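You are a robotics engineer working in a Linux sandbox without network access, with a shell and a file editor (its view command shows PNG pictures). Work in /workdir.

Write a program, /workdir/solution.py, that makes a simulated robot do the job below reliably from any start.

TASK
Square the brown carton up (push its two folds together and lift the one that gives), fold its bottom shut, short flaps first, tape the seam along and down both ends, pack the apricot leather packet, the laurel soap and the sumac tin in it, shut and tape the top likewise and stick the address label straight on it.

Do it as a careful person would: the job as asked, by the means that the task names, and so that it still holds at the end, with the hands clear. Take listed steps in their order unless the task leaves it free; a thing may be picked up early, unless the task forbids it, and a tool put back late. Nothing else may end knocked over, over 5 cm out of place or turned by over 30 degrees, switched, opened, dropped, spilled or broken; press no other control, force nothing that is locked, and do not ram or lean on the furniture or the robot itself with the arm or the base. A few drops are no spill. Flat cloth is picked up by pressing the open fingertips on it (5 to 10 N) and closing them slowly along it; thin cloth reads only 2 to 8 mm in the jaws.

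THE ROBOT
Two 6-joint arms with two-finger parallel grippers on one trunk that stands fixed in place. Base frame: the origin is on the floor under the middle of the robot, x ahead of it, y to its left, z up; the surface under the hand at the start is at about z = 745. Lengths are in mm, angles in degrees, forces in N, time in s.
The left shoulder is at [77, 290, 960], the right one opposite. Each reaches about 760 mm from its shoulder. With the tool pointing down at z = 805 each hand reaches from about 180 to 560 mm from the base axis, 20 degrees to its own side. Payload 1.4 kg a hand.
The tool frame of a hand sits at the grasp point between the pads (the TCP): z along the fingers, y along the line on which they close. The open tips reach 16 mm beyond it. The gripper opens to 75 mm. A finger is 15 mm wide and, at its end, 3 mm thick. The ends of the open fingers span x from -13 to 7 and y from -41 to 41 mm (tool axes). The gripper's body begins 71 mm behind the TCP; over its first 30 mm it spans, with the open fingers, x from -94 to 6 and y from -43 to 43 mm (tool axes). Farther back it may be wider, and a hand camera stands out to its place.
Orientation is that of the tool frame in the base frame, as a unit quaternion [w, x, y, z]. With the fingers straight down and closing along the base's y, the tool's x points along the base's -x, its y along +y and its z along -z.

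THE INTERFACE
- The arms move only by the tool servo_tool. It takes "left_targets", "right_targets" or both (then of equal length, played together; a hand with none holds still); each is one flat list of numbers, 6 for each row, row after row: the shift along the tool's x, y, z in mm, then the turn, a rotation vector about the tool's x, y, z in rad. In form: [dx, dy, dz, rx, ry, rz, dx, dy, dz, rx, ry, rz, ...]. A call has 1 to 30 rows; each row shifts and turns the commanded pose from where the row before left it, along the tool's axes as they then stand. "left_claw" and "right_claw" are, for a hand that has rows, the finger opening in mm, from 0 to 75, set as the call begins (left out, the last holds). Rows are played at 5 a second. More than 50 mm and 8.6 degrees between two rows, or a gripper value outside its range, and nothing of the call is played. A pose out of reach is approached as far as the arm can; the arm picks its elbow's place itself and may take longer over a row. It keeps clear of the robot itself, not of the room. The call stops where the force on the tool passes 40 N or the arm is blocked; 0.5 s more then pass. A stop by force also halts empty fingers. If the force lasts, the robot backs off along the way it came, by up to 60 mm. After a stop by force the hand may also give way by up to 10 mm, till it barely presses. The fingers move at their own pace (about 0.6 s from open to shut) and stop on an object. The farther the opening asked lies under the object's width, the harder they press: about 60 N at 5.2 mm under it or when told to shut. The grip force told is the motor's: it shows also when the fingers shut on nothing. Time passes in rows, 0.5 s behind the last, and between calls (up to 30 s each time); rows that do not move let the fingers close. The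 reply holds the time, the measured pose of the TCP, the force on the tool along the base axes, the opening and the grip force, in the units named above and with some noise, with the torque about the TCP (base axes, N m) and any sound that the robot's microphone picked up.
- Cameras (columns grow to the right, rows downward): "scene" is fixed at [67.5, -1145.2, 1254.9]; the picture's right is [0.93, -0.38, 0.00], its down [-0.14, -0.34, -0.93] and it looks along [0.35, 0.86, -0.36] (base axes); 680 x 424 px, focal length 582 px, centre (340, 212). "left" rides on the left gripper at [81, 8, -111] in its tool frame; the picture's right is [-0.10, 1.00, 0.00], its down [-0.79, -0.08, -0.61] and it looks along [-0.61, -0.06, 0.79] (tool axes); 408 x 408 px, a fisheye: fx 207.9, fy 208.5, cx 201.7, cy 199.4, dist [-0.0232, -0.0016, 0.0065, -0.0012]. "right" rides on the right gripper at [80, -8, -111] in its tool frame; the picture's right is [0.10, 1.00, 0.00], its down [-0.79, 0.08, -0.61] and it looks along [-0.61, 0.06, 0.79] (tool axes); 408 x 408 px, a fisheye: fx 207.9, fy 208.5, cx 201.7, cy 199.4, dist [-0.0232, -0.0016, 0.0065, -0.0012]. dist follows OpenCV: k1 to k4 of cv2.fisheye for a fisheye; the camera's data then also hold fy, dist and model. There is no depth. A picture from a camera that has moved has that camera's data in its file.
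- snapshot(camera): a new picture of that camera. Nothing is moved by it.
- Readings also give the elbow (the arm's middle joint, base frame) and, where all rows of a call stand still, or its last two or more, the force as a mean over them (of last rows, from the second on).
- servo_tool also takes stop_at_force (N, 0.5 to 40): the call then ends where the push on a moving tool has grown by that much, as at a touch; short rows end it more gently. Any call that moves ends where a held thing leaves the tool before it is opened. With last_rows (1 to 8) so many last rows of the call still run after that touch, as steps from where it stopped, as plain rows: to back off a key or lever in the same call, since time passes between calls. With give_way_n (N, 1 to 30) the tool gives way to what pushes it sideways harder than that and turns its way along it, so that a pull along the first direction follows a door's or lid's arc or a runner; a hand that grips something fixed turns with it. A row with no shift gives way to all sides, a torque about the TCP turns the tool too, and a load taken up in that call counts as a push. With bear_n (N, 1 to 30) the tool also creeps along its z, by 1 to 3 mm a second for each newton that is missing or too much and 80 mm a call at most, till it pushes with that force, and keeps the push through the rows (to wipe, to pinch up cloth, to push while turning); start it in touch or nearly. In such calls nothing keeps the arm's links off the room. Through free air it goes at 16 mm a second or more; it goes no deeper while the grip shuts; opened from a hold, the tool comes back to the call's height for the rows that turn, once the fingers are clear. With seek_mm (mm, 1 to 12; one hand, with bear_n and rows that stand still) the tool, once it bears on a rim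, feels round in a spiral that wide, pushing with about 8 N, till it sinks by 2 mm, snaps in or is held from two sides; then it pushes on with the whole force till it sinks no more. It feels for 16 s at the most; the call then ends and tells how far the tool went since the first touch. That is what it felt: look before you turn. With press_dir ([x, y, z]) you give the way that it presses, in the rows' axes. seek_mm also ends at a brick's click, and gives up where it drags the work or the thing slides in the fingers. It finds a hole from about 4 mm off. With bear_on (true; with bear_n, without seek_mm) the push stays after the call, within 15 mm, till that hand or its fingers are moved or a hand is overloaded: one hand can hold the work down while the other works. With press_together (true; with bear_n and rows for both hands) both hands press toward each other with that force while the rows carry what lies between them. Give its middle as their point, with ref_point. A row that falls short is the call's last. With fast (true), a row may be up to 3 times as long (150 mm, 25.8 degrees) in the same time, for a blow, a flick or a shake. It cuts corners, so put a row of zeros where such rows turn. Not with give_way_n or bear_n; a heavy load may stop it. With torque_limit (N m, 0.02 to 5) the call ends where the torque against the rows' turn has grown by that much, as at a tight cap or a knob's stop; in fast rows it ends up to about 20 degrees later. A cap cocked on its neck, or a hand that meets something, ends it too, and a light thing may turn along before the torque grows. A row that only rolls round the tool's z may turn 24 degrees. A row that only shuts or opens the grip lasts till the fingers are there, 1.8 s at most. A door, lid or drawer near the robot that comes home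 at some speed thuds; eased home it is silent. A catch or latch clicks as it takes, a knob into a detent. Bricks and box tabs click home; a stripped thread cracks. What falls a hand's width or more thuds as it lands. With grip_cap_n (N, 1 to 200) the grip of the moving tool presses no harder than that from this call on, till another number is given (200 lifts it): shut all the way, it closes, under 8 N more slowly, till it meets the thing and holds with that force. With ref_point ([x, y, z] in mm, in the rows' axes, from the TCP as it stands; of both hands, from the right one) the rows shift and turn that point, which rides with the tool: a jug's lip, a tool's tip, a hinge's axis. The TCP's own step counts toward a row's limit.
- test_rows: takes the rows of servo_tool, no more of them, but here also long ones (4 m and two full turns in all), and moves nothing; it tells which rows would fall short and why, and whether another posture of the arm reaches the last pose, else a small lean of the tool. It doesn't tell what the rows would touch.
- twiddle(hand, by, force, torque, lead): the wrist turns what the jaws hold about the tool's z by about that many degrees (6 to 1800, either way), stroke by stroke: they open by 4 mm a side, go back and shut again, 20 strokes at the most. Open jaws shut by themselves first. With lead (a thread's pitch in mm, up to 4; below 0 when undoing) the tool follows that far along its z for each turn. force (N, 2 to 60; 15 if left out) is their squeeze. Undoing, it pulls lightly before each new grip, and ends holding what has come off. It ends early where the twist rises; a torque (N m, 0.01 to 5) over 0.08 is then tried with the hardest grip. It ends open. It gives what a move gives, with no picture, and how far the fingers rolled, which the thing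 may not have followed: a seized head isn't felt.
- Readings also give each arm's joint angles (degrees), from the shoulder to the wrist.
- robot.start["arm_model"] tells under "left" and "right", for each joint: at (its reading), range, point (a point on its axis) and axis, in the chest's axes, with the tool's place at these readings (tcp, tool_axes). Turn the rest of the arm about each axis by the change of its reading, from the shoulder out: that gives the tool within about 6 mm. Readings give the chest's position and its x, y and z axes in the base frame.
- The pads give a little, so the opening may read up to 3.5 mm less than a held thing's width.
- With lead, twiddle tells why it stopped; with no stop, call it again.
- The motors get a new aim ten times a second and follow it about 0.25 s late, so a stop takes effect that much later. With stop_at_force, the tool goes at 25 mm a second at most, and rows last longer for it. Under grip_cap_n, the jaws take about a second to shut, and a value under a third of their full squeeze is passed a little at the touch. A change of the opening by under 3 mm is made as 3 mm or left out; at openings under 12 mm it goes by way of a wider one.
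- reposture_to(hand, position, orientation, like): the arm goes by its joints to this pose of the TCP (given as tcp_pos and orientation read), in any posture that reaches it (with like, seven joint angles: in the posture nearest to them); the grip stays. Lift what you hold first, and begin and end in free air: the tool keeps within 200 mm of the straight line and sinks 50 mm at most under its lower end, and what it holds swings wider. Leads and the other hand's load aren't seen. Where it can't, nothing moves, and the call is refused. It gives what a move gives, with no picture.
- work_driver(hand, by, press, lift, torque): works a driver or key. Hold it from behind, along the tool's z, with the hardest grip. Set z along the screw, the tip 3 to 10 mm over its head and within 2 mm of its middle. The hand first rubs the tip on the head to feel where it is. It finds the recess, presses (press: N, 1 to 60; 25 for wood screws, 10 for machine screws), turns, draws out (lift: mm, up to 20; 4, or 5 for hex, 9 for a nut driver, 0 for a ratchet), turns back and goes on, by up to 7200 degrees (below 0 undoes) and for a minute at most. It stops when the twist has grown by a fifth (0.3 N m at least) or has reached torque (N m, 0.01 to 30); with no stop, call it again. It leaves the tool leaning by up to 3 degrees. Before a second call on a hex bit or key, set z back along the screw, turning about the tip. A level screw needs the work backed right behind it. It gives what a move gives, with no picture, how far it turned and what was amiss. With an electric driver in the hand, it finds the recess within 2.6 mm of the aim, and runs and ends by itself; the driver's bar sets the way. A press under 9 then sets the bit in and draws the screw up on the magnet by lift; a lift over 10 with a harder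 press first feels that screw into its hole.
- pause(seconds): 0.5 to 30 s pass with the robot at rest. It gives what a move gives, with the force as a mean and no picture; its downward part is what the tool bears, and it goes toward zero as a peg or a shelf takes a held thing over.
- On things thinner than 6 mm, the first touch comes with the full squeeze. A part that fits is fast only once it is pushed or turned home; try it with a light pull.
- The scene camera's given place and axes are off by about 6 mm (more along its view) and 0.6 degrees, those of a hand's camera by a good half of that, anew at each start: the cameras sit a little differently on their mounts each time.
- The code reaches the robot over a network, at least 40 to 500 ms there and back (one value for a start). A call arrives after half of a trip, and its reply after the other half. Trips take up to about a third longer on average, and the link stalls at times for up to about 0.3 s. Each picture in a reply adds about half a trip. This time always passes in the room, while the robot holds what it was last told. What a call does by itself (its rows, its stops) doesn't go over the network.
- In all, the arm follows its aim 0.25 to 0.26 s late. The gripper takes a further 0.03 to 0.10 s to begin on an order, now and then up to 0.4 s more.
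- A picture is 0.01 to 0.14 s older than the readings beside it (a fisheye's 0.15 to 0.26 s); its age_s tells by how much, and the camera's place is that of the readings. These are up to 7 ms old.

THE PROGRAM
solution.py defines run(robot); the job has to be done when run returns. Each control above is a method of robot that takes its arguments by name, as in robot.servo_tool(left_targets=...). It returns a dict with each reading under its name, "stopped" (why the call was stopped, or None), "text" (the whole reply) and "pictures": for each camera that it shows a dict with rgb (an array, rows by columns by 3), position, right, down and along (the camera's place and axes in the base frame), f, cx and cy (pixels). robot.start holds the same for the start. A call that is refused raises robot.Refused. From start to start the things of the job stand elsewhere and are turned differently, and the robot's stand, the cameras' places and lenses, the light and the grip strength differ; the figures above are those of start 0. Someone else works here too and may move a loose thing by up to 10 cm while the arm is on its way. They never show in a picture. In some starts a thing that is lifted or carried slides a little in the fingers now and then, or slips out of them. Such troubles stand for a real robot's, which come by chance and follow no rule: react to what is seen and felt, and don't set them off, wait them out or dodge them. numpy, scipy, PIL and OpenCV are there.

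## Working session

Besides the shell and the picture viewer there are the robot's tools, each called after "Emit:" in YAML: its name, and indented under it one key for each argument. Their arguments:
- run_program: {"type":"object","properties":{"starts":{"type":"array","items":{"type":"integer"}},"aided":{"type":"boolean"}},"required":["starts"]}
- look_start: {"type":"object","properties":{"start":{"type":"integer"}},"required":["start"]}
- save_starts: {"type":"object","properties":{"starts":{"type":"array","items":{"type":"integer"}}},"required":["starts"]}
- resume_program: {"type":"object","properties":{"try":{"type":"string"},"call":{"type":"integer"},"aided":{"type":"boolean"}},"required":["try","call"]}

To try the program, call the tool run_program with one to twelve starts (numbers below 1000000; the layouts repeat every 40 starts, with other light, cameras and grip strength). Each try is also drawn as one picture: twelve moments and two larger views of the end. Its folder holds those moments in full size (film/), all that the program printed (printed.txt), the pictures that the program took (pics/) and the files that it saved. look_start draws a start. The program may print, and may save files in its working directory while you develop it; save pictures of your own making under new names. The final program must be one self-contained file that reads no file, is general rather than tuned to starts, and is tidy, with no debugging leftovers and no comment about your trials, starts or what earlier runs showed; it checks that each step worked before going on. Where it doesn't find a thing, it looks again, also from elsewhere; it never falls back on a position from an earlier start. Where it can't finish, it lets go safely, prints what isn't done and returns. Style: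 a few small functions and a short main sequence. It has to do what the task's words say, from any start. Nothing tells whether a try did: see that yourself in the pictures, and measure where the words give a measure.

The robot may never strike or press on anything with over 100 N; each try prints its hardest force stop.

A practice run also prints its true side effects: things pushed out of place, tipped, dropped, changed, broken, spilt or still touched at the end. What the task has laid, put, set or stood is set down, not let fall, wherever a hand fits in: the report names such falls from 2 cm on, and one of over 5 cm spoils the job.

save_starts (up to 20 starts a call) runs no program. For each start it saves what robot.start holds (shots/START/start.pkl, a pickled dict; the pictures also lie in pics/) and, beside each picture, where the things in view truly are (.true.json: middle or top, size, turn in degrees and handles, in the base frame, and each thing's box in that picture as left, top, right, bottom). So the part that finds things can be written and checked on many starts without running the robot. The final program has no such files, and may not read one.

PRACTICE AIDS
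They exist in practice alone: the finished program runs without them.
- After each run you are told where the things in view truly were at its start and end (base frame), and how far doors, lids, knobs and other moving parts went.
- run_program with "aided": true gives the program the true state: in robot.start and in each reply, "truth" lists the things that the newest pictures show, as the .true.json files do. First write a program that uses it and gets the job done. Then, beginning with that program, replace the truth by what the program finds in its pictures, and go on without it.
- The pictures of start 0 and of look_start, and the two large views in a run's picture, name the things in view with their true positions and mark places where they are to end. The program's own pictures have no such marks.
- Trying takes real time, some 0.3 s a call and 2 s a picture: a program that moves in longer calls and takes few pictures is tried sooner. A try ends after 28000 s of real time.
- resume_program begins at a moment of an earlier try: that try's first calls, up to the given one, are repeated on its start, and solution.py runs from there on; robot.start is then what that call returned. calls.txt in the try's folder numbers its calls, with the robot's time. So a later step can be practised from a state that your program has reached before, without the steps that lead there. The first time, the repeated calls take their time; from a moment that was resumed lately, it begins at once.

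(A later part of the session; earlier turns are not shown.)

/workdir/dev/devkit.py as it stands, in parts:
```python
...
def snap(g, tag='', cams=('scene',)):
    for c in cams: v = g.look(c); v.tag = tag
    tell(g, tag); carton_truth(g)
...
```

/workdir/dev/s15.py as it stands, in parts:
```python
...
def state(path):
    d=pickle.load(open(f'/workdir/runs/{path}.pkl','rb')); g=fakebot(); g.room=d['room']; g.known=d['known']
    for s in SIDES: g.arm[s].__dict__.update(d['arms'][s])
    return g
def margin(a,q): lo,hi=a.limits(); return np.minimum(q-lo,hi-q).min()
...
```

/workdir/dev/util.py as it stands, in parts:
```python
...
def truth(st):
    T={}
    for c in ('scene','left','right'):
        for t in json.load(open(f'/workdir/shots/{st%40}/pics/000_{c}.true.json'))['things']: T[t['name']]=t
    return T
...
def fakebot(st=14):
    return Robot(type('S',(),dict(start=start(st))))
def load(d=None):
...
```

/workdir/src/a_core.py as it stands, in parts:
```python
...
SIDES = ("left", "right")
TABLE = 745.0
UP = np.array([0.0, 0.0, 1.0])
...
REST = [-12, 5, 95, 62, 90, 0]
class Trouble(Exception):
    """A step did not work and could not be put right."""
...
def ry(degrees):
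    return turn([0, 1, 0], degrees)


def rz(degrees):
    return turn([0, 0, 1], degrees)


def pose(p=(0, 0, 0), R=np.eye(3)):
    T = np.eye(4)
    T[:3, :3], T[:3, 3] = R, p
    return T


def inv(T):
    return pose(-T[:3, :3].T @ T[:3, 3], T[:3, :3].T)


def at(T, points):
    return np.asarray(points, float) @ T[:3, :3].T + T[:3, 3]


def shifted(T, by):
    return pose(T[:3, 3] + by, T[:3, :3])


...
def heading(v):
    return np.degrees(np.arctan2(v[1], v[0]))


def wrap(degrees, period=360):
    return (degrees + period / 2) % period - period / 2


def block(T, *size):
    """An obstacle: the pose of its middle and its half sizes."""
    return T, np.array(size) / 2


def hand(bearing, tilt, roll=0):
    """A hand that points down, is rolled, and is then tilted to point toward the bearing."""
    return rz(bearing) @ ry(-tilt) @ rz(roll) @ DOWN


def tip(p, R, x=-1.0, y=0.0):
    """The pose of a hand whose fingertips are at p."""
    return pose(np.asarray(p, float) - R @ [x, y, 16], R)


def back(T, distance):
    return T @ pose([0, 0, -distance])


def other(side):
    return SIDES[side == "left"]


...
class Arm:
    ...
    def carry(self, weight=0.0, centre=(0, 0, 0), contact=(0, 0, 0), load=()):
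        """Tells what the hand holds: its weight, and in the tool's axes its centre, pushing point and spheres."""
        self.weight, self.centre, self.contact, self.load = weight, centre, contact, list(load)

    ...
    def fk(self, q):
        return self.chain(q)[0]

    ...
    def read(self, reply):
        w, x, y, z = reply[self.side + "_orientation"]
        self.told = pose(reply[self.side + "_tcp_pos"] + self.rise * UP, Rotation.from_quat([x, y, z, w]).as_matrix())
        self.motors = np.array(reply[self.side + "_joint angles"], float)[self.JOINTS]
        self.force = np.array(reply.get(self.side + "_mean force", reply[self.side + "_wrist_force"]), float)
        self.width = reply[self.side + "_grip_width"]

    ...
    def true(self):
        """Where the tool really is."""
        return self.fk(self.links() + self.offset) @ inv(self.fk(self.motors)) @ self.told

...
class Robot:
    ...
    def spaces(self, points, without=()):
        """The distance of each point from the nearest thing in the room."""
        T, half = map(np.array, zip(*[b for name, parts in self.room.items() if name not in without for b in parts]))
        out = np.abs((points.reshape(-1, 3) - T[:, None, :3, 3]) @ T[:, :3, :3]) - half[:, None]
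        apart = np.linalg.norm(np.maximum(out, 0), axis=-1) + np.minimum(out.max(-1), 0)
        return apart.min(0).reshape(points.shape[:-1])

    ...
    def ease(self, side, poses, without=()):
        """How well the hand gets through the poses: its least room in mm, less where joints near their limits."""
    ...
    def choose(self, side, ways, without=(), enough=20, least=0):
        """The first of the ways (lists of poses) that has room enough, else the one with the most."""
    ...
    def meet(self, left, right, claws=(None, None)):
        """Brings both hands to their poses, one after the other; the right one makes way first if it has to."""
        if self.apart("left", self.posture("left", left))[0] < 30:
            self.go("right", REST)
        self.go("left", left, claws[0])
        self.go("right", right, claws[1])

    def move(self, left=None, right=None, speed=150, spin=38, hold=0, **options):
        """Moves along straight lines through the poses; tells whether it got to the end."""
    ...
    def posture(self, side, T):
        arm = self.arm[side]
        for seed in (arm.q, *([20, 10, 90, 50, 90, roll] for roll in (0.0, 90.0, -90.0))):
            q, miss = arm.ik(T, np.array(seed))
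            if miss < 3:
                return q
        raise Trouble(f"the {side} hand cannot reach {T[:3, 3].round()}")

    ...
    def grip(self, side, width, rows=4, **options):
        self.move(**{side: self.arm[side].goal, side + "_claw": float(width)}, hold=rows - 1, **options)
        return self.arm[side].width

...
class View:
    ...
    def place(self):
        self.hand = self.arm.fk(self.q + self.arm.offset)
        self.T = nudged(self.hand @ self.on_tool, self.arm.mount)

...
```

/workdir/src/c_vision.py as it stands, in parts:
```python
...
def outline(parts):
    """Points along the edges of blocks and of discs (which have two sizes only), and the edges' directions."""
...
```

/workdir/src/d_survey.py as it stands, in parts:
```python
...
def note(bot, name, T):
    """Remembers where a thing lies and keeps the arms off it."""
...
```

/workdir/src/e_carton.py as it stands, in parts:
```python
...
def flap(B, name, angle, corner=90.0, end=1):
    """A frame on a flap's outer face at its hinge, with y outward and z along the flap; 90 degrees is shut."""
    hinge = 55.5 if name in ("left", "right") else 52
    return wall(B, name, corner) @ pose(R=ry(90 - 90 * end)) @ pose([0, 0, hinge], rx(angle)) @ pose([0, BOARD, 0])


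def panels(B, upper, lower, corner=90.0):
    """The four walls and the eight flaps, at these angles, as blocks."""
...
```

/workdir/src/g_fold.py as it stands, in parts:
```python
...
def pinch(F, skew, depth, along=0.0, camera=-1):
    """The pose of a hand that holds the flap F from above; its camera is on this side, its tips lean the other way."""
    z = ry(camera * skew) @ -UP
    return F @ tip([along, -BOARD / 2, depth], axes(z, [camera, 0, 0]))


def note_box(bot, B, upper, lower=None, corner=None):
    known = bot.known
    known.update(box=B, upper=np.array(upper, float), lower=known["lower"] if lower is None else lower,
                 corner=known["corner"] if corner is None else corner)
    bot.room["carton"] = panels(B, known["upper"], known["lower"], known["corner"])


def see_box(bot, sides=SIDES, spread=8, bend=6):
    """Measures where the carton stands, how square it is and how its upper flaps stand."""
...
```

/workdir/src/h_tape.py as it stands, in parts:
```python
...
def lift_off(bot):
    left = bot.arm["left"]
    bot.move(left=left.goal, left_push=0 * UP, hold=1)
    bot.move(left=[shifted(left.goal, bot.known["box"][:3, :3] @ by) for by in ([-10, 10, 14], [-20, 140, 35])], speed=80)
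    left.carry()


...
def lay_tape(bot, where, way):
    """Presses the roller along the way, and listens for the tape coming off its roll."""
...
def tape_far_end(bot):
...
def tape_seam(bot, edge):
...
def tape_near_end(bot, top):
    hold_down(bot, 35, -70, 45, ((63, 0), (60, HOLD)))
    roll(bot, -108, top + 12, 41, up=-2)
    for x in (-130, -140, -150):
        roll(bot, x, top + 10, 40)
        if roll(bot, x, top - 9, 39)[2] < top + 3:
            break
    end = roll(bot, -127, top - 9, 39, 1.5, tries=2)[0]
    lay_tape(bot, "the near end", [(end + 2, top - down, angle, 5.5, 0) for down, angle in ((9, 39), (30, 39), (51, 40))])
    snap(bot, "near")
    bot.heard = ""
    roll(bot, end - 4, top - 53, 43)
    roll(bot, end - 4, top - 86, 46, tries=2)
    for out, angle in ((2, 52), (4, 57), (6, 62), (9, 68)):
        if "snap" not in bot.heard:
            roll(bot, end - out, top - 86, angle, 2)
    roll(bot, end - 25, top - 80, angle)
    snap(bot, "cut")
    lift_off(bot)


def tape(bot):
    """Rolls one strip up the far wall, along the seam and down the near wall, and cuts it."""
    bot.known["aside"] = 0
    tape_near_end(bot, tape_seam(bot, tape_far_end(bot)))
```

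```bash
cd /workdir/dev; cat dry.py; cat util.py | head -70
```

```text
"""Dry run: kinematic stand-in for the robot, to catch unreachable poses."""
import sys,pickle,json,numpy as np,os
from scipy.spatial.transform import Rotation as Rot
ns={}; exec(compile(open('/workdir/solution.py').read(),'solution','exec'),ns)
ns['calibrate']=lambda a,v:9999
ST=int(sys.argv[1])%40
_aim=ns['Arm'].aim_for
def _dry_aim(s,row):
    w,s.weight=s.weight,0; a=_aim(s,np.r_[row[:6],0,0,0,row[9:]]); s.weight=w; return a
ns['Arm'].aim_for=_dry_aim
def _truth():
    T={}
    for c in ('scene','left','right'):
        for t in json.load(open(f'/workdir/shots/{ST}/pics/000_{c}.true.json'))['things']: T[t['name']]=t
    P=lambda t,o=(0,0,0):ns['pose']([*t.get('centre',t.get('top'))[:2],745],ns['rz'](t['yaw']))@ns['pose'](o)
    return dict(carton=P(T['brown carton inside'],[0,50,0]),gun=P(T['red tape gun'],[23,7,0]) if 'red tape gun' in T else P(T['laurel soap'])@ns['pose']([0,0,0],ns['rz'](86))@ns['pose']([87,-120,0]),label=P(T['address label']),soap=P(T['laurel soap']),tin=P(T['sumac tin']),packet=P(T['apricot leather packet']))
TR=_truth(); BOT=[]
_init=ns['Robot'].__init__
def init(s,r): _init(s,r); BOT.append(s)
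ns['Robot'].__init__=init
ns['find']=lambda views,name,**k:(BOT[-1].known.get(name,TR[name]),1.2,.6)
ns['fit']=lambda views,model,spread:(np.zeros(len(spread)),.6)
ns['learn_tint']=lambda *a:None
ns['spot']=lambda *a,**k:(1,ns['pose']([max(TR['carton'][0,3]+190,660),TR['carton'][1,3]-75,745]))
_sr=ns['survey_room']
def sr(bot,views):
    _sr(bot,views[:1]); bot.room['wall']=[ns['block'](ns['pose']([400,max(470,TR['label'][1,3]+120,TR['packet'][1,3]+60)+145,1000]),1600,200,1200)]
ns['survey_room']=sr
ns['handle_rim']=lambda v:np.array([[[150,100]],[[250,100]],[[250,250]],[[150,250]]],np.int32).repeat(6,0)
ns['check_gun']=lambda bot:(0,None)
ns['Robot'].heard=property(lambda s:'rip snap',lambda s,v:None)
class Fake:
    def __init__(s,st):
        s.start=pickle.load(open(f'/workdir/shots/{st%40}/start.pkl','rb')); s.r=dict(s.start); s.w=dict(left=75,right=75); s.n=0
        s.K={h:ns['Arm'](s.start,h) for h in ('left','right')}
        s.T={h:s.K[h].told for h in s.K}; s.q={h:s.K[h].zero.copy() for h in s.K}
    def balls(s,h):
        F,p,d=s.K[h].chain(s.q[h]); w=s.w[h]/2
        L=[('cam',(81,8 if h=='left' else -8,-111),23),('stalk',(35,0,-118),10),('cyl',(-44,0,-130),30),('cyl',(-44,0,-100),32),('j5',(-44,0,-166),33)]
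        L+=[('body',(x,y,-72),24) for x in (-18,-45,-73) for y in (-21,21)]+[('fing',(-1,k*w,10),6) for k in (-1,1)]+[('fing',(-15,k*(w+4),-22),16) for k in (-1,1)]+[('fing',(-30,k*(w+8),-48),20) for k in (-1,1)]
        B=[(n,ns['at'](F,c),r) for n,c,r in L]+[('j5m',p[4]+d[4]*10,36),('j4',p[3],38)]
        B+=[('fore',c,34) for c in np.linspace(p[2],p[3],6)]+[('upper',c,42) for c in np.linspace(p[1],p[2],6)]
        return B
    def servo_tool(s,**a):
        r=dict(s.r,pictures={},text=''); s.n+=1; said=set()
        def say(key,*t):
            if key not in said: said.add(key); print('DRY: call',s.n,key,*t)
        for h in s.K: s.w[h]=a.get(h+'_claw',s.w[h]); r[h+"_grip_width"]=s.K[h].width=max(s.w[h],3)
        rows={h:np.reshape(a[h+'_targets'],(-1,6)) for h in s.K if h+'_targets' in a}
        for i in range(len(next(iter(rows.values())))):
            for h in rows:
                row=rows[h][i]
                assert np.linalg.norm(row[:3])<50 and np.linalg.norm(row[3:])<np.radians(8.6),row
                s.T[h]=s.T[h]@ns['pose'](row[:3],Rot.from_rotvec(row[3:]).as_matrix())
                s.q[h],e=s.K[h].ik(s.T[h],s.q[h])
                if e>6: say('short '+h,s.T[h][:3,3],s.q[h],round(e))
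            B={h:s.balls(h) for h in s.K}
            for h in rows:
                for n,c,rad in B[h]:
                    if n not in ('upper','fore') and np.hypot(max(c[0]-165,0),max(c[2]-885,0))<rad: say('body '+h+' '+n,c.round(),s.T[h][:3,3].round())
                    if n!='fing' and c[2]-rad<735: say('table '+h+' '+n,c.round())
            for h in rows:
                cen,rr=s.K[h].balls(s.q[h])
                for name in BOT[-1].room:
                    if name in ('table','trunk','carton') or name in getattr(BOT[-1],'skip',()): continue
                    d=(BOT[-1].spaces(cen,[n for n in BOT[-1].room if n!=name])-rr).min()
                    if d<0: say('room '+h+' '+name,round(d),s.T[h][:3,3].round())
            g=min((np.linalg.norm(c-c2)-r1-r2,n,n2) for n,c,r1 in B['left'] for n2,c2,r2 in B['right'])
            if g[0]<12: say('arms '+g[1]+'-'+g[2],round(g[0]),s.T['left'][:3,3].round(),s.T['right'][:3,3].round())
        for h in s.K:
            x,y,z,w=Rot.from_matrix(s.T[h][:3,:3]).as_quat()
            r[h+'_tcp_pos']=s.T[h][:3,3].copy(); r[h+'_orientation']=[w,x,y,z]; r[h+'_joint angles']=np.insert(s.q[h],2,0)
        s.r=r; return r
    def snapshot(s,camera): return dict(pictures={camera:s.start['pictures'][camera]},text='',stopped=None,truth=[])
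    def pause(s,seconds): return s.r
ns['KNOWN'].update({k:dict(centre=[478,-118,756],now=0) for k in ('brown carton back wall','brown carton left wall')})
for c in ('scene','left','right'):
    for t in json.load(open(f'/workdir/shots/{int(sys.argv[1])%40}/pics/000_{c}.true.json'))['things']: ns['KNOWN'][t['name']]=t
f=Fake(int(sys.argv[1]))
_r=ns['restore']
def restore(robot,path):
    g,st=_r(robot,path); BOT.append(g)
    for h,a in g.arm.items(): a.sent=a.order(a.row());f.T[h]=a.sent;f.q[h]=a.motors;f.w[h]=a.width;f.n=g.robot.n
    return g,st
ns['restore']=restore
os.chdir('/tmp'); ns['run'](f)
import sys,json,glob,os
for _f in sorted(glob.glob('/workdir/src/[a-y]_*.py')): exec(compile(open(_f).read(),_f,'exec'))
import pickle
np.set_printoptions(precision=1, suppress=True, linewidth=200)
def start(st): return pickle.load(open(f'/workdir/shots/{st%40}/start.pkl','rb'))
def truth(st):
    T={}
    for c in ('scene','left','right'):
        for t in json.load(open(f'/workdir/shots/{st%40}/pics/000_{c}.true.json'))['things']: T[t['name']]=t
    return T
def line(im,v,A,B,f=1,col=(0,255,0)):
    uv=(v.pixels(np.linspace(A,B,20))+.5)*f-.5
    cv2.polylines(im,[np.round(np.clip(uv,-5000,5000)*16).astype(np.int32)],False,col,1,cv2.LINE_AA,4)
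def big(v,f): return cv2.resize(v.rgb[:,:,::-1],None,fx=f,fy=f,interpolation=cv2.INTER_CUBIC if f>=1 else cv2.INTER_AREA)
def grid(ims,n):
    h=max(i.shape[0] for i in ims); w=max(i.shape[1] for i in ims)
    ims=[cv2.copyMakeBorder(i,0,h-i.shape[0],0,w-i.shape[1],0) for i in ims]
    while len(ims)%n: ims.append(ims[0]*0)
    return np.vstack([np.hstack(ims[i:i+n]) for i in range(0,len(ims),n)])
def lastrun(k=-1): return sorted(glob.glob('/workdir/runs/*_start*'),key=lambda s:(int(s.split('/')[-1].split('_')[0]),os.path.getmtime(s)))[k]
def fix_arm(a):
    a.twist = np.zeros((6, 4, 4)); a.twist[:, :3, :3] = np.cross(np.eye(3), a.axis[:, None]); a.twist[:, :3, 3] = np.cross(a.point, a.axis)
    a.load = getattr(a, 'load', []); a.rise = getattr(a, 'rise', 0.); a.tint = getattr(a, 'tint', np.array([.24, .36, 4.58]))
def fakebot(st=14):
    return Robot(type('S',(),dict(start=start(st))))
def load(d=None):
    d=d or lastrun()
    if not d.startswith('/'): d=sorted(glob.glob('/workdir/runs/'+d+'*'))[0]
    L=pickle.load(open(d+'/log.pkl','rb'));arms={}
    for s in SIDES: arms[s]=Arm.__new__(Arm);arms[s].__dict__.update(L['arms'][s]);fix_arm(arms[s])
    V=[]
    for x in L['views']:
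        v=View.__new__(View);v.__dict__.update(x);v.arm=arms.get(x['arm']);v.balls=getattr(v,'balls',[]);v.covered=getattr(v,'covered',[]);V.append(v)
    return V,arms,L['log']
def label(im,t):
    im=np.ascontiguousarray(im);cv2.putText(im,str(t),(4,16),0,.55,(0,0,0),3);cv2.putText(im,str(t),(4,16),0,.55,(0,255,255),1);return im
def ortho(v,B,x0,x1,y0,y1,z,res=.5,step=20):
    X,Y=np.meshgrid(np.arange(x0,x1,res),np.arange(y1,y0,-res))
    im=cv2.remap(np.ascontiguousarray(v.rgb[:,:,::-1]),v.pixels(at(B,np.dstack([X,Y,X*0+z]))).astype(np.float32),None,cv2.INTER_CUBIC)
    for x in range(int(np.ceil(x0/step))*step,x1,step):
        for y in range(int(np.ceil(y0/step))*step,y1,step): cv2.circle(im,(int((x-x0)/res),int((y1-y)/res)),2 if x%100==0 and y%100==0 else 1,(255,255,0),-1)
        cv2.putText(im,str(x),(int((x-x0)/res)-10,10),0,.35,(255,255,255))
    for y in range(int(np.ceil(y0/step))*step,y1,step): cv2.putText(im,str(y),(0,int((y1-y)/res)+4),0,.35,(255,255,255))
    return im
def save(im,n='a'): cv2.imwrite(f'/workdir/v/{n}.png',im)
def sheet(d=None,n=4,crop=(100,60,560,424),f=.8,sel=None,name='a'):
    V,_,_=load(d);ims=[]
    for v in (V if sel is None else V[sel]):
        if v.arm is None: im=v.rgb[crop[1]:crop[3],crop[0]:crop[2],::-1]
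        else: im=v.rgb[:crop[3]-crop[1],:,::-1]
        ims.append(label(cv2.resize(im,None,fx=f,fy=f,interpolation=cv2.INTER_AREA if f<1 else cv2.INTER_CUBIC),f"{v.n} {getattr(v,'tag','')}"))
    save(grid(ims,n),name)
def mosaic(V,x0,x1,y0,y1,z,res=1.,step=50):
    X,Y=np.meshgrid(np.arange(x0,x1,res),np.arange(y1,y0,-res)); st=[]
    for v in V:
        if v.arm is None: continue
        uv=v.pixels(np.dstack([X,Y,X*0+z])).astype(np.float32)
        im=cv2.remap(v.rgb,uv,None,cv2.INTER_CUBIC).astype(np.float32); im[cv2.remap(v.clear(),uv,None,cv2.INTER_NEAREST)==0]=np.nan; st.append(im)
    import warnings; warnings.simplefilter('ignore')
    im=np.nan_to_num(np.nanmedian(np.array(st),0)).astype(np.uint8)[:,:,::-1].copy()
    for x in range(int(np.ceil(x0/step))*step,x1,step):
        for y in range(int(np.ceil(y0/step))*step,y1,step): cv2.circle(im,(int((x-x0)/res),int((y1-y)/res)),1,(255,255,0),-1)
        cv2.putText(im,str(x),(int((x-x0)/res)-10,10),0,.35,(255,255,255))
    for y in range(int(np.ceil(y0/step))*step,y1,step): cv2.putText(im,str(y),(0,int((y1-y)/res)+4),0,.35,(255,255,255))
    return im
STS=[0,1,5,8,9,11,14,18,21,33,35,37]
def alltruth(st,V=()):
    T=truth(st)
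    for v in V:
        for t in v.truth or []: T[t['name']]=t
```

```bash
cd /workdir/dev; python3 - <<'E'
from util import *
for st in range(40):
    t=truth(st)
    def f(n):
        d=t[n]; c=d.get('centre') or d.get('top'); return f"({c[0]:4.0f},{c[1]:4.0f},{d['yaw']:4.0f})"
    out=[]
    for n in ('apricot leather packet','address label','laurel soap','sumac tin','red tape gun'):
        try: out.append(f(n))
        except Exception as e: out.append('   -   ')
    p=t['apricot leather packet']['centre']; l=t['address label']['centre']
    print(f'{st:2d}',*out, f"r{np.hypot(p[0]-60,p[1]-300):.0f} rel{wrap(t['apricot leather packet']['yaw']-heading([p[0]-60,p[1]-300]),180):.0f} | r{np.hypot(l[0]-60,l[1]-300):.0f} rel{wrap(t['address label']['yaw']+90-heading([l[0]-60,l[1]-300])):.0f}")
E
```

```text
 0 ( 465, 384,-177) ( 473, 246,-177) ( 343,-368, -74) ( 440,-346, -78)    -    r414 rel-9 | r417 rel-80
 1 ( 505, 384,  69) ( 376, 433,  69) ( 369,-213, -82) ( 468,-204, -86)    -    r453 rel58 | r343 rel136
 2 ( 303, 278,-106) ( 436, 240,-106) ( 296,-395, -81) ( 396,-386, -85)    -    r244 rel79 | r381 rel-7
 3 ( 493, 368,-177) ( 500, 230,-177) ( 368,-363, -93) ( 467,-374, -97)    -    r438 rel-6 | r446 rel-78
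 4 ( 354, 259, -79) ( 490, 286, -79) ( 389,-330, -92) ( 488,-339, -96)    -    r297 rel-71 | r430 rel13
 5 ( 489, 293, -98) ( 625, 275, -98) ( 362,-362, -88) ( 462,-364, -92)    -    r429 rel83 | r566 rel-5
 6 ( 455, 277, -80) ( 591, 300, -80) ( 295,-411, -86) ( 395,-409, -90)    -    r396 rel-77 | r531 rel10
 7 ( 354, 422, 172) ( 335, 285, 172) ( 422,-321, -85) ( 522,-317, -89)    -    r318 rel-31 | r275 rel-95
 8 ( 429, 305,  84) ( 291, 319,  84) ( 475,-489, 117) ( 383,-529, 113) ( 367,-395,-157) r369 rel83 | r232 rel169
 9 ( 500, 423, -72) ( 631, 465, -72) ( 572,-366,  92) ( 472,-364,  88) ( 513,-236, 178) r457 rel-88 | r594 rel2
10 ( 448, 409, 125) ( 335, 330, 125) ( 427,-319, -90) ( 527,-324, -94)    -    r403 rel-71 | r277 rel-151
11 ( 543, 440, -94) ( 680, 429, -94) ( 522,-385,  78) ( 425,-359,  74) ( 495,-245, 164) r503 rel70 | r633 rel-16
12 ( 453, 384,-163) ( 492, 252,-163) ( 398,-347, -82) ( 498,-338, -86)    -    r402 rel5 | r435 rel-67
13 ( 555, 328, 111) ( 427, 278, 111) ( 347,-355, -84) ( 446,-349, -88)    -    r496 rel-72 | r368 rel-156
14 ( 402, 390,-170) ( 427, 255,-170) ( 360,-362, -90) ( 460,-366, -94)    -    r354 rel-5 | r370 rel-73
15 ( 491, 377, 176) ( 481, 239, 176) ( 388,-364, -92) ( 487,-372, -96)    -    r438 rel-14 | r425 rel-86
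16 ( 512, 205,  25) ( 454, 330,  25) ( 419,-349, -99) ( 517,-369,-103)    -    r462 rel37 | r395 rel111
17 ( 475, 269, -79) ( 611, 296, -79) ( 357,-364, -89) ( 457,-367, -93)    -    r416 rel-75 | r551 rel11
18 ( 364, 280, -90) ( 502, 279, -90) ( 399,-300, -88) ( 499,-301, -92)    -    r305 rel-86 | r442 rel3
19 ( 358, 205,  -5) ( 370, 342,  -5) ( 395,-375, -85) ( 495,-371, -89)    -    r313 rel13 | r313 rel77
20 ( 360, 362,-135) ( 458, 265,-135) ( 349,-347, -85) ( 449,-343, -89)    -    r306 rel33 | r400 rel-40
21 ( 682, 570, 102) ( 547, 541, 102) ( 504,-294,  86) ( 405,-283,  82) ( 458,-159, 172) r678 rel79 | r543 rel166
22 ( 494, 357, 135) ( 395, 260, 135) ( 380,-350, -95) ( 479,-363, -99)    -    r438 rel-52 | r337 rel-128
23 ( 514, 251,  94) ( 376, 242,  94) ( 350,-377, -94) ( 450,-388, -98)    -    r457 rel-80 | r321 rel-166
24 ( 415, 207, -15) ( 452, 340, -15) ( 344,-358, -87) ( 444,-357, -91)    -    r367 rel-0 | r394 rel69
25 ( 547, 269,  81) ( 411, 290,  81) ( 353,-368, -92) ( 452,-376, -96)    -    r488 rel85 | r351 rel173
26 ( 477, 382,-157) ( 531, 255,-157) ( 385,-317, -93) ( 485,-326, -97)    -    r425 rel12 | r473 rel-62
27 ( 483, 296, -88) ( 620, 300, -88) ( 374,-347, -79) ( 473,-333, -83)    -    r423 rel-87 | r560 rel2
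28 ( 518, 276,  92) ( 381, 271,  92) ( 372,-371, -70) ( 467,-342, -74)    -    r459 rel-85 | r322 rel-173
29 ( 604, 288,  79) ( 469, 314,  79) ( 431,-376, -93) ( 531,-386, -97)    -    r544 rel80 | r409 rel167
30 ( 456, 301, -94) ( 594, 292, -94) ( 374,-352, -79) ( 473,-338, -83)    -    r396 rel86 | r534 rel-3
31 ( 342, 209, -15) ( 379, 342, -15) ( 383,-315, -93) ( 482,-325, -97) ( 430,-449,  -7) r296 rel3 | r322 rel67
32 ( 446, 192,   1) ( 443, 329,   1) ( 389,-360, -78) ( 488,-344, -82)    -    r401 rel17 | r384 rel87
33 ( 499, 406, -94) ( 637, 397, -94) ( 394,-248, -98) ( 492,-268,-102)    -    r452 rel72 | r585 rel-14
34 ( 379, 254, -58) ( 497, 326, -58) ( 422,-377, -78) ( 521,-360, -82)    -    r322 rel-50 | r438 rel29
35 ( 439, 438, -50) ( 545, 527, -50) ( 579,-356,  93) ( 479,-356,  89) ( 518,-227, 179) r403 rel-70 | r535 rel15
36 ( 456, 265, -67) ( 582, 320, -67) ( 387,-308, -88) ( 487,-309, -92) ( 447,-437,  -2) r398 rel-62 | r522 rel21
37 ( 443, 517, -78) ( 578, 546, -78) ( 518,-239,  99) ( 418,-250,  95) ( 444,-117,-175) r440 rel72 | r573 rel-13
38 ( 585, 323,  99) ( 449, 301,  99) ( 428,-367, -87) ( 528,-366, -91) ( 489,-495,  -1) r526 rel-84 | r389 rel-171
39 ( 642, 292,  90) ( 504, 292,  90) ( 355,-367, -85) ( 455,-362, -89)    -    r582 rel-89 | r444 rel-179
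```

```bash
cd /workdir; python3 - <<'E'
p='src/h_tape.py'; s=open(p).read()
a=s.index('''    lay_tape(bot, "the near end"'''); b=s.index('def tape(bot):')
s=s[:a]+'''    lay_tape(bot, "the near end", [(end + 2, top - down, angle, 5.5, 0) for down, angle in ((9, 39), (28, 39), (46, 40))])
    return end


def cut_tape(bot, end, top):
    """Draws some loose tape down the wall and tips the blade onto it; failing that, it parts as the gun leaves."""
    bot.heard = ""
    roll(bot, end - 4, top - 48, 41)
    roll(bot, end - 3, top - 78, 43, tries=2)
    for angle in (46, 49, 52):
        if "snap" not in bot.heard:
            roll(bot, end - 1, top - 78, angle, 1)
    roll(bot, end - 18, top - 62, 46)
    roll(bot, end - 18, top + 50, 50)
    lift_off(bot)


'''+s[b:]
s=s.replace("    tape_near_end(bot, tape_seam(bot, tape_far_end(bot)))","    top = tape_seam(bot, tape_far_end(bot))\n    cut_tape(bot, tape_near_end(bot, top), top)")
open(p,'w').write(s)
E
cat > src/i_turn.py <<'E'


# ---------------------------------------------------------------- carrying the carton between the hands

PLACE = pose([437, -70, TABLE + 59.3], rz(14))


def squeezes(B, side, tumble):
    """Ways to set a hand's open tips on a long wall of the carton, in the carton's frame."""
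    sign, level = 1 if side == "left" else -1, pose(B[:3, 3], rz(heading(B[:3, 1]) - 90))
    for slant, start, roll, forward in itertools.product((28, 20), (0, 20, -20, 45, 70), (0, 180), (0, -30)):
        R = ry(start - 90) @ hand(-90 * sign, 90 - slant, roll)
        yield inv(B) @ level @ tip([forward * (tumble > 0), 78.6 * sign, 12 * (not tumble)], R)


def carry_box(bot, to, tumble=0):
    """Takes the carton between the hands, tips it forward by some degrees and sets it down at another place."""
    def along(s, lift):
        T = pose(B[:3, 3] + s * (to[:3, 3] - B[:3, 3]), rz(s * swing) @ B[:3, :3] @ ry(s * tumble))
        return shifted(T, (TABLE + lift - at(T, points)[:, 2].min()) * UP)

    def hands(boxes, out=0):
        return {side: [T @ pose([0, out * sign, 0]) @ grips[side] for T in boxes] for side, sign in zip(SIDES, (1, -1))}

    def squeeze(T, force):
        return {side + "_push": 0.07 * force * UP - sign * force * T[:3, 1] for side, sign in zip(SIDES, (1, -1))}

    known, B = bot.known, bot.known["box"]
    points = outline(panels(pose(), known["upper"], known["lower"], known["corner"]))[0]
    swing = wrap(heading(to[:3, 1]) - heading(B[:3, 1]))
    way, grips = [B] + [along(s, 20) for s in np.linspace(0, 1, 7)] + [along(1, -2)], {}
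    for side, sign in zip(SIDES, (1, -1)):
        bot.grip(side, 66, 2)
        ends = [T @ pose([0, 22 * sign, 0]) for T in (way[0], way[-1])]
        ways = [[T @ grip for T in (ends[0], *way, ends[1])] for grip in squeezes(B, side, tumble)]
        grips[side] = inv(B) @ bot.choose(side, ways, ("carton", other(side)))[1]
        bot.arm[side].carry(contact=(-1, 0, 16))
    bot.meet(**{side: T[0] for side, T in hands([B], 22).items()})
    bot.move(**hands([B]), speed=30)
    bot.move(**hands([B]), **squeeze(B, 7), hold=3)
    tips = [at(arm.true(), arm.contact) for arm in bot.arm.values()]
    print("span", at(inv(B), tips))
    if abs((tips[0] - tips[1]) @ B[:3, 1] - 157) > 15:
        raise Trouble("the carton is not between the hands")
    bot.move(**hands(way[1:5]), **squeeze(way[4], 7), speed=60, spin=20)
    snap(bot, "mid")
    bot.move(**hands(way[5:-1]), **squeeze(way[-1], 7), speed=60, spin=20, hold=1)
    snap(bot, "end")
    bot.move(**hands(way[-1:]), speed=20, hold=2)
    bot.move(**hands(way[-1:]), **squeeze(B, 0), hold=3)
    bot.move(**hands(way[-1:], 22), speed=40)
    note_box(bot, along(1, 0), known["upper"])
    for arm in bot.arm.values():
        arm.carry()
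    snap(bot, "free")


def turn_over(bot):
    """Turns the carton onto its taped bottom, by way of its far end."""
    for _ in range(2):
        carry_box(bot, PLACE @ pose(R=rz(-14)), 90)
    note_box(bot, bot.known["box"] @ pose(R=ry(180)), [0] * 4, [90] * 4, 180 - bot.known["corner"])
    print(see_box(bot))
E
cat > dev/s19.py <<'E'
from s15 import *
g=state('071_start14/ck_put_gun'); B=g.known['box']; print(B[:3,3], heading(B[:3,0]), g.known['upper'], g.known['lower'])
B=pose([385,-78,TABLE+130.5],rz(14)); known=g.known
points = outline(panels(pose(), known["upper"], known["lower"], known["corner"]))[0]
for to in (pose([437,-70,0],rz(14)),pose([437,-70,0],rz(0)),pose([450,-40,0],rz(0)),pose([470,-30,0],rz(-5))):
  B=pose([385,-78,TABLE+130.5],rz(14)); print('to',to[:2,3],heading(to[:3,0]))
  for k in range(2):
    swing = wrap(heading(to[:3, 1]) - heading(B[:3, 1])); tumble=90
    def along(s, lift):
        T = pose(B[:3, 3] + s * (to[:3, 3] - B[:3, 3]), rz(s * swing) @ B[:3, :3] @ ry(s * tumble))
        return shifted(T, (TABLE + lift - at(T, points)[:, 2].min()) * UP)
    way=[B] + [along(s, 20) for s in np.linspace(0, 1, 7)] + [along(1, -2)]
    for side,sign in zip(SIDES,(1,-1)):
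        g.arm[side].width=66; ends = [T @ pose([0, 22 * sign, 0]) for T in (way[0], way[-1])]; out=[]
        level=pose(B[:3, 3], rz(heading(B[:3, 1]) - 90))
        for slant, start, roll, forward in itertools.product((28,36,45), (0, 20, -20,-40), (0, 180), (0, -30)):
            R = ry(start - 90) @ hand(-90 * sign, 90 - slant, roll); grip=inv(B) @ level @ tip([forward, 78.6 * sign, 0], R)
            e=g.ease(side,[T @ grip for T in (ends[0], *way, ends[1])],('carton',other(side))); out.append((round(e),slant,start,roll,forward))
        print(' ',k,side,sorted(out)[::-1][:5])
    B=along(1,0)
E
cd dev; python3 s19.py
```

```text
[382.5 -78.  883.6] 14.107681392775508 [90. 90. 90. 90.] (0, 0, 0, 0)
to [437. -70.] 14.0
  0 left [(20, 45, 20, 0, 0), (13, 45, 20, 0, -30), (-999, 45, 20, 180, 0), (-999, 45, 20, 180, -30), (-999, 45, 0, 180, 0)]
  0 right [(-999, 45, 20, 180, 0), (-999, 45, 20, 180, -30), (-999, 45, 20, 0, 0), (-999, 45, 20, 0, -30), (-999, 45, 0, 180, 0)]
  1 left [(12, 45, 20, 0, -30), (-18, 45, 20, 0, 0), (-999, 45, 20, 180, 0), (-999, 45, 20, 180, -30), (-999, 45, 0, 180, 0)]
  1 right [(-999, 45, 20, 180, 0), (-999, 45, 20, 180, -30), (-999, 45, 20, 0, 0), (-999, 45, 20, 0, -30), (-999, 45, 0, 180, 0)]
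to [437. -70.] 0.0
  0 left [(20, 45, 20, 0, 0), (13, 45, 20, 0, -30), (-999, 45, 20, 180, 0), (-999, 45, 20, 180, -30), (-999, 45, 0, 180, 0)]
  0 right [(46, 45, 20, 180, 0), (31, 45, 20, 180, -30), (29, 45, 20, 0, 0), (26, 36, 20, 180, 0), (22, 36, 20, 180, -30)]
  1 left [(4, 45, 20, 0, -30), (-3, 45, 20, 180, -30), (-11, 36, 20, 180, -30), (-13, 45, 20, 180, 0), (-18, 45, 20, 0, 0)]
  1 right [(35, 28, 20, 180, -30), (21, 45, 20, 180, 0), (20, 36, 20, 180, 0), (19, 36, 20, 180, -30), (6, 28, 20, 0, 0)]
to [450. -40.] 0.0
  0 left [(20, 45, 20, 0, 0), (13, 45, 20, 0, -30), (-999, 45, 20, 180, 0), (-999, 45, 20, 180, -30), (-999, 45, 0, 180, 0)]
  0 right [(51, 45, 20, 180, 0), (37, 45, 20, 180, -30), (29, 45, 20, 0, 0), (26, 36, 20, 180, 0), (22, 36, 20, 180, -30)]
  1 left [(0, 45, 20, 0, -30), (-13, 45, 20, 180, -30), (-18, 45, 20, 0, 0), (-30, 36, 20, 180, -30), (-34, 45, 20, 180, 0)]
  1 right [(25, 28, 20, 180, -30), (22, 45, 20, 180, 0), (20, 36, 20, 180, 0), (14, 36, 20, 180, -30), (5, 28, 20, 180, 0)]
to [470. -30.] -5.0
  0 left [(-999, 45, 20, 180, 0), (-999, 45, 20, 180, -30), (-999, 45, 20, 0, 0), (-999, 45, 20, 0, -30), (-999, 45, 0, 180, 0)]
  0 right [(30, 45, 20, 180, 0), (30, 45, 20, 180, -30), (29, 45, 20, 0, 0), (26, 36, 20, 180, 0), (22, 36, 20, 180, -30)]
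  1 left [(6, 45, 20, 0, -30), (-7, 45, 20, 180, -30), (-8, 45, 20, 0, 0), (-8, 36, 20, 0, -30), (-15, 36, 20, 180, -30)]
  1 right [(20, 36, 20, 180, 0), (15, 45, 20, 180, 0), (8, 28, 20, 180, -30), (5, 28, 20, 180, 0), (2, 36, 20, 180, -30)]
```

```bash
cd /workdir/dev; cat > s20.py <<'E'
from s15 import *
g=state('071_start14/ck_put_gun')
def ok(side,T):
    a=g.arm[side]
    try: q=g.posture(side,T)
    except Trouble: return False
    return margin(a,q)>2
for slant in (29,):
 for z in (830,875,960):
  for x,y,yaw in ((290,-100,14),(385,-78,14),(480,-55,14),(300,-40,0),(385,-40,0),(480,-40,0),(385,-60,-10),(480,-60,-10)):
    out=[]
    for side,sign in zip(SIDES,(1,-1)):
        A=pose([x,y,z],rz(yaw)); s=''
        for phi in range(-20,181,10):
            r=[ok(side,A@tip([0,78.6*sign,0],ry(phi-90)@hand(-90*sign,90-slant,roll))) for roll in (0,180)]
            s+=' 0h#'[r[0]+2*r[1]] if any(r) else '.'
        out.append(s)
    print(slant,z,(x,y,yaw),*out,sep='\t')
print('\t\t\t\t-2 0  3  6  9  2  5  8')
E
time python3 s20.py
```

```text
29	830	(290, -100, 14)	.......0000000000000.	....hhhhhhhhh##h.....
29	830	(385, -78, 14)	......0000000000000..	...h#hhhhhh##h.......
29	830	(480, -55, 14)	.....##000000000000..	...#########.........
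29	830	(300, -40, 0)	.......##000000000#h.	......hh##########h..
29	830	(385, -40, 0)	.....h#####0000##h...	.....h##########h....
29	830	(480, -40, 0)	....h##########h.....	....h##########......
29	830	(385, -60, -10)	....h###########.....	......h###########h..
29	830	(480, -60, -10)	..hh#########h.......	.....###########h....
29	875	(290, -100, 14)	.....000000000000000.	....hhhhhhhhh#h......
29	875	(385, -78, 14)	.....00000000000000..	...##hhhhhh##........
29	875	(480, -55, 14)	....###000000000000..	..h########..........
29	875	(300, -40, 0)	......h##000000000#..	.....hhh#########h...
29	875	(385, -40, 0)	.....######0000##h...	....h###########h....
29	875	(480, -40, 0)	...h###########h.....	...h##########h......
29	875	(385, -60, -10)	....###########h.....	.....h###########h...
29	875	(480, -60, -10)	..h##########h.......	....h###########h....
29	960	(290, -100, 14)	...0#0000000000000000	....hhhhhhhhh........
29	960	(385, -78, 14)	...###0000000000000..	...##hhhhhhh.........
29	960	(480, -55, 14)	..h####000000000000..	..########...........
29	960	(300, -40, 0)	....h####000000000...	....hh##########.....
29	960	(385, -40, 0)	...########0000#h....	...############......
29	960	(480, -40, 0)	..############h......	..h##########h.......
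29	960	(385, -60, -10)	..h###########h......	...hh###########h....
29	960	(480, -60, -10)	.h##########h........	..h############h.....
				-2 0  3  6  9  2  5  8
real	0m13.334s
user	0m12.972s
sys	0m0.106s
```

```bash
cd /workdir/dev; cat >> util.py <<'E'
def truebot(st):
    """a robot whose room comes from the truth of a start"""
    g=fakebot(st); T={}
    for d in sorted(glob.glob(f'/workdir/shots/{st%40}/pics/*.true.json')):
        for t in json.load(open(d))['things']: T[t['name']]=t
    P=lambda t,o=(0,0,0):pose([*t.get('centre',t.get('top'))[:2],745],rz(t['yaw']))@pose(o)
    K=dict(carton=P(T['brown carton inside'],[0,50,0]),gun=P(T['red tape gun'],[23,7,0]) if 'red tape gun' in T else P(T['laurel soap'])@pose([0,0,0],rz(86))@pose([87,-120,0]),label=P(T['address label']),soap=P(T['laurel soap']),tin=P(T['sumac tin']),packet=P(T['apricot leather packet']))
    for n,X in K.items(): note(g,n,shifted(X,[-12,0,0]))
    k=g.known
    g.room["trays"]=[block(k["gun"]@pose([-21,37,6]),340,250,12),block(k["label"]@pose([0,-42,6]),180,300,12)]
    g.room['stand']=[block(pose([max(K['carton'][0,3]+190,660)-12,K['carton'][1,3]-75,745])@pose([0,0,0],ry(12))@pose([70,0,150]),160,440,330)]
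    g.room['wall']=[block(pose([400,max(470,K['label'][1,3]+120,K['packet'][1,3]+60)+145,1000]),1600,200,1200)]
    for a in g.arm.values(): a.q=np.array(REST,float); a.goal=a.fk(a.q)
    return g
E
cat > s21.py <<'E'
from util import *
import sys
def scan(g,B,to,tumble,upper,lower):
    points = outline(panels(pose(), upper, lower, 90))[0]
    swing = wrap(heading(to[:3, 1]) - heading(B[:3, 1]))
    def along(s, lift):
        T = pose(B[:3, 3] + s * (to[:3, 3] - B[:3, 3]), rz(s * swing) @ B[:3, :3] @ ry(s * tumble))
        return shifted(T, (TABLE + lift - at(T, points)[:, 2].min()) * UP)
    way=[B] + [along(s, 20) for s in np.linspace(0, 1, 5)] + [along(1, -2)]; res=[]
    for side,sign in zip(SIDES,(1,-1)):
        g.arm[side].width=56; ends = [T @ pose([0, 18 * sign, 0]) for T in (way[0], way[-1])]; out=[]
        level=pose(B[:3, 3], rz(heading(B[:3, 1]) - 90))
        for slant, start, roll in itertools.product((29,), (15,25,35,45) if tumble else (30,50,70,90), (0, 180)):
            R = ry(start - 90) @ hand(-90 * sign, 90 - slant, roll); grip=inv(B) @ level @ tip([-22*(tumble>0), 78.6 * sign, 22*(tumble==0)], R)
            e=g.ease(side,[T @ grip for T in (ends[0], *way, ends[1])],('carton',other(side))); out.append((round(e),start,roll))
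        res.append(max(out))
    return along(1,0),res,round(min(g.spaces(at(T,points),('carton','table')).min() for T in way))
for st in map(int,sys.argv[1:]):
    g=truebot(st); print(st,g.known['label'][:2,3],g.known['soap'][:2,3])
    for mid,end in (((437,-70,0),(437,-70,0)),((437,-70,0),(437,-100,3)),((460,-70,0),(410,-110,3)),((460,-70,0),(460,-110,5))):
        B=pose([385,-78,TABLE+130.5],rz(14)); o=[]
        for p,t in ((mid,90),(end,90)):
            B,res,free=scan(g,B,pose([*p[:2],0],rz(p[2])),t,[90]*4,[0]*4); o+=[res,free]
        B,res,free=scan(g,B,PLACE,0,[90]*4,[0]*4); o+=[res,free]
        print('  ',mid,end,*o)
E
time python3 s21.py 14 15 1
```

```text
14 [415. 255.] [ 348. -362.]
   (437, -70, 0) (437, -70, 0) [(18, 35, 0), (20, 25, 180)] 71 [(-34, 25, 0), (28, 25, 180)] 102 [(-26, 50, 0), (29, 70, 180)] 100
   (437, -70, 0) (437, -100, 3) [(18, 35, 0), (20, 25, 180)] 71 [(-7, 45, 0), (16, 15, 180)] 101 [(-26, 50, 0), (17, 90, 180)] 100
   (460, -70, 0) (410, -110, 3) [(18, 35, 0), (10, 15, 180)] 77 [(-2, 45, 0), (7, 15, 180)] 99 [(-26, 50, 0), (13, 90, 180)] 100
   (460, -70, 0) (460, -110, 5) [(18, 35, 0), (10, 15, 180)] 77 [(6, 45, 0), (0, 15, 180)] 84 [(-26, 50, 0), (12, 90, 180)] 85
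15 [469. 239.] [ 376. -364.]
   (437, -70, 0) (437, -70, 0) [(18, 35, 0), (20, 25, 180)] 71 [(-36, 45, 0), (28, 25, 180)] 86 [(-24, 50, 0), (29, 70, 180)] 74
   (437, -70, 0) (437, -100, 3) [(18, 35, 0), (20, 25, 180)] 71 [(-20, 45, 0), (19, 15, 180)] 83 [(-21, 90, 0), (21, 90, 180)] 74
   (460, -70, 0) (410, -110, 3) [(18, 35, 0), (10, 15, 180)] 77 [(-7, 45, 0), (12, 25, 180)] 99 [(-9, 90, 0), (13, 30, 180)] 74
   (460, -70, 0) (460, -110, 5) [(18, 35, 0), (10, 15, 180)] 77 [(-10, 45, 0), (0, 15, 180)] 59 [(-12, 90, 0), (14, 90, 180)] 59
1 [364. 433.] [ 357. -213.]
   (437, -70, 0) (437, -70, 0) [(31, 35, 0), (20, 25, 180)] 0 [(43, 35, 0), (-15, 25, 0)] 10 [(53, 50, 0), (-24, 90, 180)] 1
   (437, -70, 0) (437, -100, 3) [(31, 35, 0), (20, 25, 180)] 0 [(43, 45, 0), (-29, 15, 180)] -2 [(53, 50, 0), (-24, 90, 180)] -4
   (460, -70, 0) (410, -110, 3) [(31, 35, 0), (10, 15, 180)] 0 [(43, 45, 0), (-29, 15, 180)] -9 [(53, 50, 0), (-24, 90, 180)] -9
   (460, -70, 0) (460, -110, 5) [(31, 35, 0), (10, 15, 180)] 0 [(43, 45, 0), (-30, 15, 180)] -12 [(53, 50, 0), (-24, 90, 180)] -12
real	0m3.105s
user	0m3.208s
sys	0m0.028s
```

```bash
cd /workdir/dev; cat > s22.py <<'E'
from util import *
import sys
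points = outline(panels(pose(), [0]*4, [90]*4, 90))[0]
def path(B,to,tumble,bulge):
    swing = wrap(heading(to[:3, 1]) - heading(B[:3, 1]))
    def along(s, lift):
        T = pose(B[:3, 3] + s * (to[:3, 3] - B[:3, 3])+np.sin(np.pi*s)*np.array([*bulge,0]), rz(s * swing) @ B[:3, :3] @ ry(s * tumble))
        return shifted(T, (TABLE + lift - at(T, points)[:, 2].min()) * UP)
    return [B] + [along(s, 20) for s in np.linspace(0, 1, 6)] + [along(1, -2)]
g=truebot(int(sys.argv[1])); 
for mid in ((437,-70,0),(470,-60,0),(470,-60,-10),(500,-50,0),(500,-50,-12)):
    B=pose([*mid[:2],TABLE+113.6],rz(mid[2])@ry(-90)); out=[]
    way=path(B,PLACE,90,(0,0))
    for side,name in (('left','left'),('right','right'),('left','far'),('right','far'),('right','left'),('left','right')):
        g.arm[side].width=20; best=[]
        for skew,cam,al in itertools.product((-40,-25,-10,0,10,25,40),(1,-1),(-50,0,50) if name!='far' else (0,)):
            G=lambda T:pinch(flap(T,name,0),skew,41,al,cam)
            best.append((round(g.ease(side,[back(G(B),50)]+[G(T) for T in way]+[back(G(way[-1]),50)],('carton',other(side)))),skew,cam,al))
        if max(best)[0]>-999: out.append((side[0]+name[0],*sorted(best)[::-1][:2]))
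    print(mid,*out)
E
time python3 s22.py 14
```

```text
(437, -70, 0) ('lf', (3, 40, -1, 0), (-999, 40, 1, 0))
(470, -60, 0) ('lf', (4, 40, -1, 0), (-999, 40, 1, 0))
(470, -60, -10)
(500, -50, 0) ('lf', (5, 40, -1, 0), (-999, 40, 1, 0))
(500, -50, -12)
real	0m13.929s
user	0m13.490s
sys	0m0.096s
```

```bash
cd /workdir/dev; cat > s23.py <<'E'
from util import *
g=truebot(14)
def sym(side,T):
    g.arm[side].width=20; e=g.ease(side,[T,back(T,45)],('carton',other(side))); return e>5
sk=range(-50,51,10)
for side,name in (('left','left'),('right','right')):
  for tag,poses in (('start',[pose([x,y,TABLE+113.6],rz(w)@ry(-90)) for x,y,w in ((437,-70,14),(437,-70,0),(480,-70,0),(480,-70,-12),(520,-70,0),(520,-70,14))]),('end',[pose([x,y,TABLE+59.3],rz(w)) for x,y,w in ((437,-70,14),(437,-70,0),(437,-70,35),(380,-70,14),(380,-70,-15),(380,-70,40))])):
    for B in poses:
        print(side,tag,B[:2,3],round(heading(B[:3,1])-90),*[''.join(' mp#'[sym(side,pinch(flap(B,name,0),s,41,al*(1 if name=='left' else -1),-1))+2*sym(side,pinch(flap(B,name,0),-s,41,al*(1 if name=='left' else -1),1))] for s in sk).replace(' ','.') for al in (-60,0,60)],sep='\t')
print(pinch(flap(pose(),'left',0),30,41,0,-1)[:3,2],pinch(flap(pose(),'right',0),30,41,0,-1)[:3,2])
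E
time python3 s23.py
```

```text
left	start	[437. -70.]	14	...........	p..........	###........
left	start	[437. -70.]	0	...........	m..........	mmm........
left	start	[480. -70.]	0	mmm........	mmmmm......	mmmmmm.....
left	start	[480. -70.]	-12	mmm........	mmmmm......	mmmmm......
left	start	[520. -70.]	0	mmm........	mmmmm......	mmmmmm.....
left	start	[520. -70.]	14	##m........	###mm......	###mm......
left	end	[437. -70.]	14	......#####	.......mm#m	.......mmmm
left	end	[437. -70.]	0	......mmmmm	.......mmmm	.......mmmm
left	end	[437. -70.]	35	...........	......p###p	......p####
left	end	[380. -70.]	14	.....#####m	......#####	......mmmmm
left	end	[380. -70.]	-15	......mmmmm	......mmmmm	.......mmmm
left	end	[380. -70.]	40	.#####m....	...p####...	.....#####p
right	start	[437. -70.]	14	..........p	.........pp	........ppp
right	start	[437. -70.]	0	...........	..........p	........ppp
right	start	[480. -70.]	0	........ppp	.......pppp	......ppppp
right	start	[480. -70.]	-12	..........p	.........pp	........ppp
right	start	[520. -70.]	0	........ppp	......ppppp	......ppppp
right	start	[520. -70.]	14	........ppp	.......pppp	......ppppp
right	end	[437. -70.]	14	pppppp.....	ppppp......	pppp.......
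right	end	[437. -70.]	0	pppppp.....	ppppp......	ppppp......
right	end	[437. -70.]	35	ppppp......	ppppp......	pppp.......
right	end	[380. -70.]	14	pppppp.....	pppppp.....	ppppp......
right	end	[380. -70.]	-15	p###ppp....	pppppp.....	pppppp.....
right	end	[380. -70.]	40	pppppp.....	ppppp......	ppppp......
[ 0.5  0.  -0.9] [-0.5  0.  -0.9]
real	0m16.931s
user	0m16.530s
sys	0m0.048s
```

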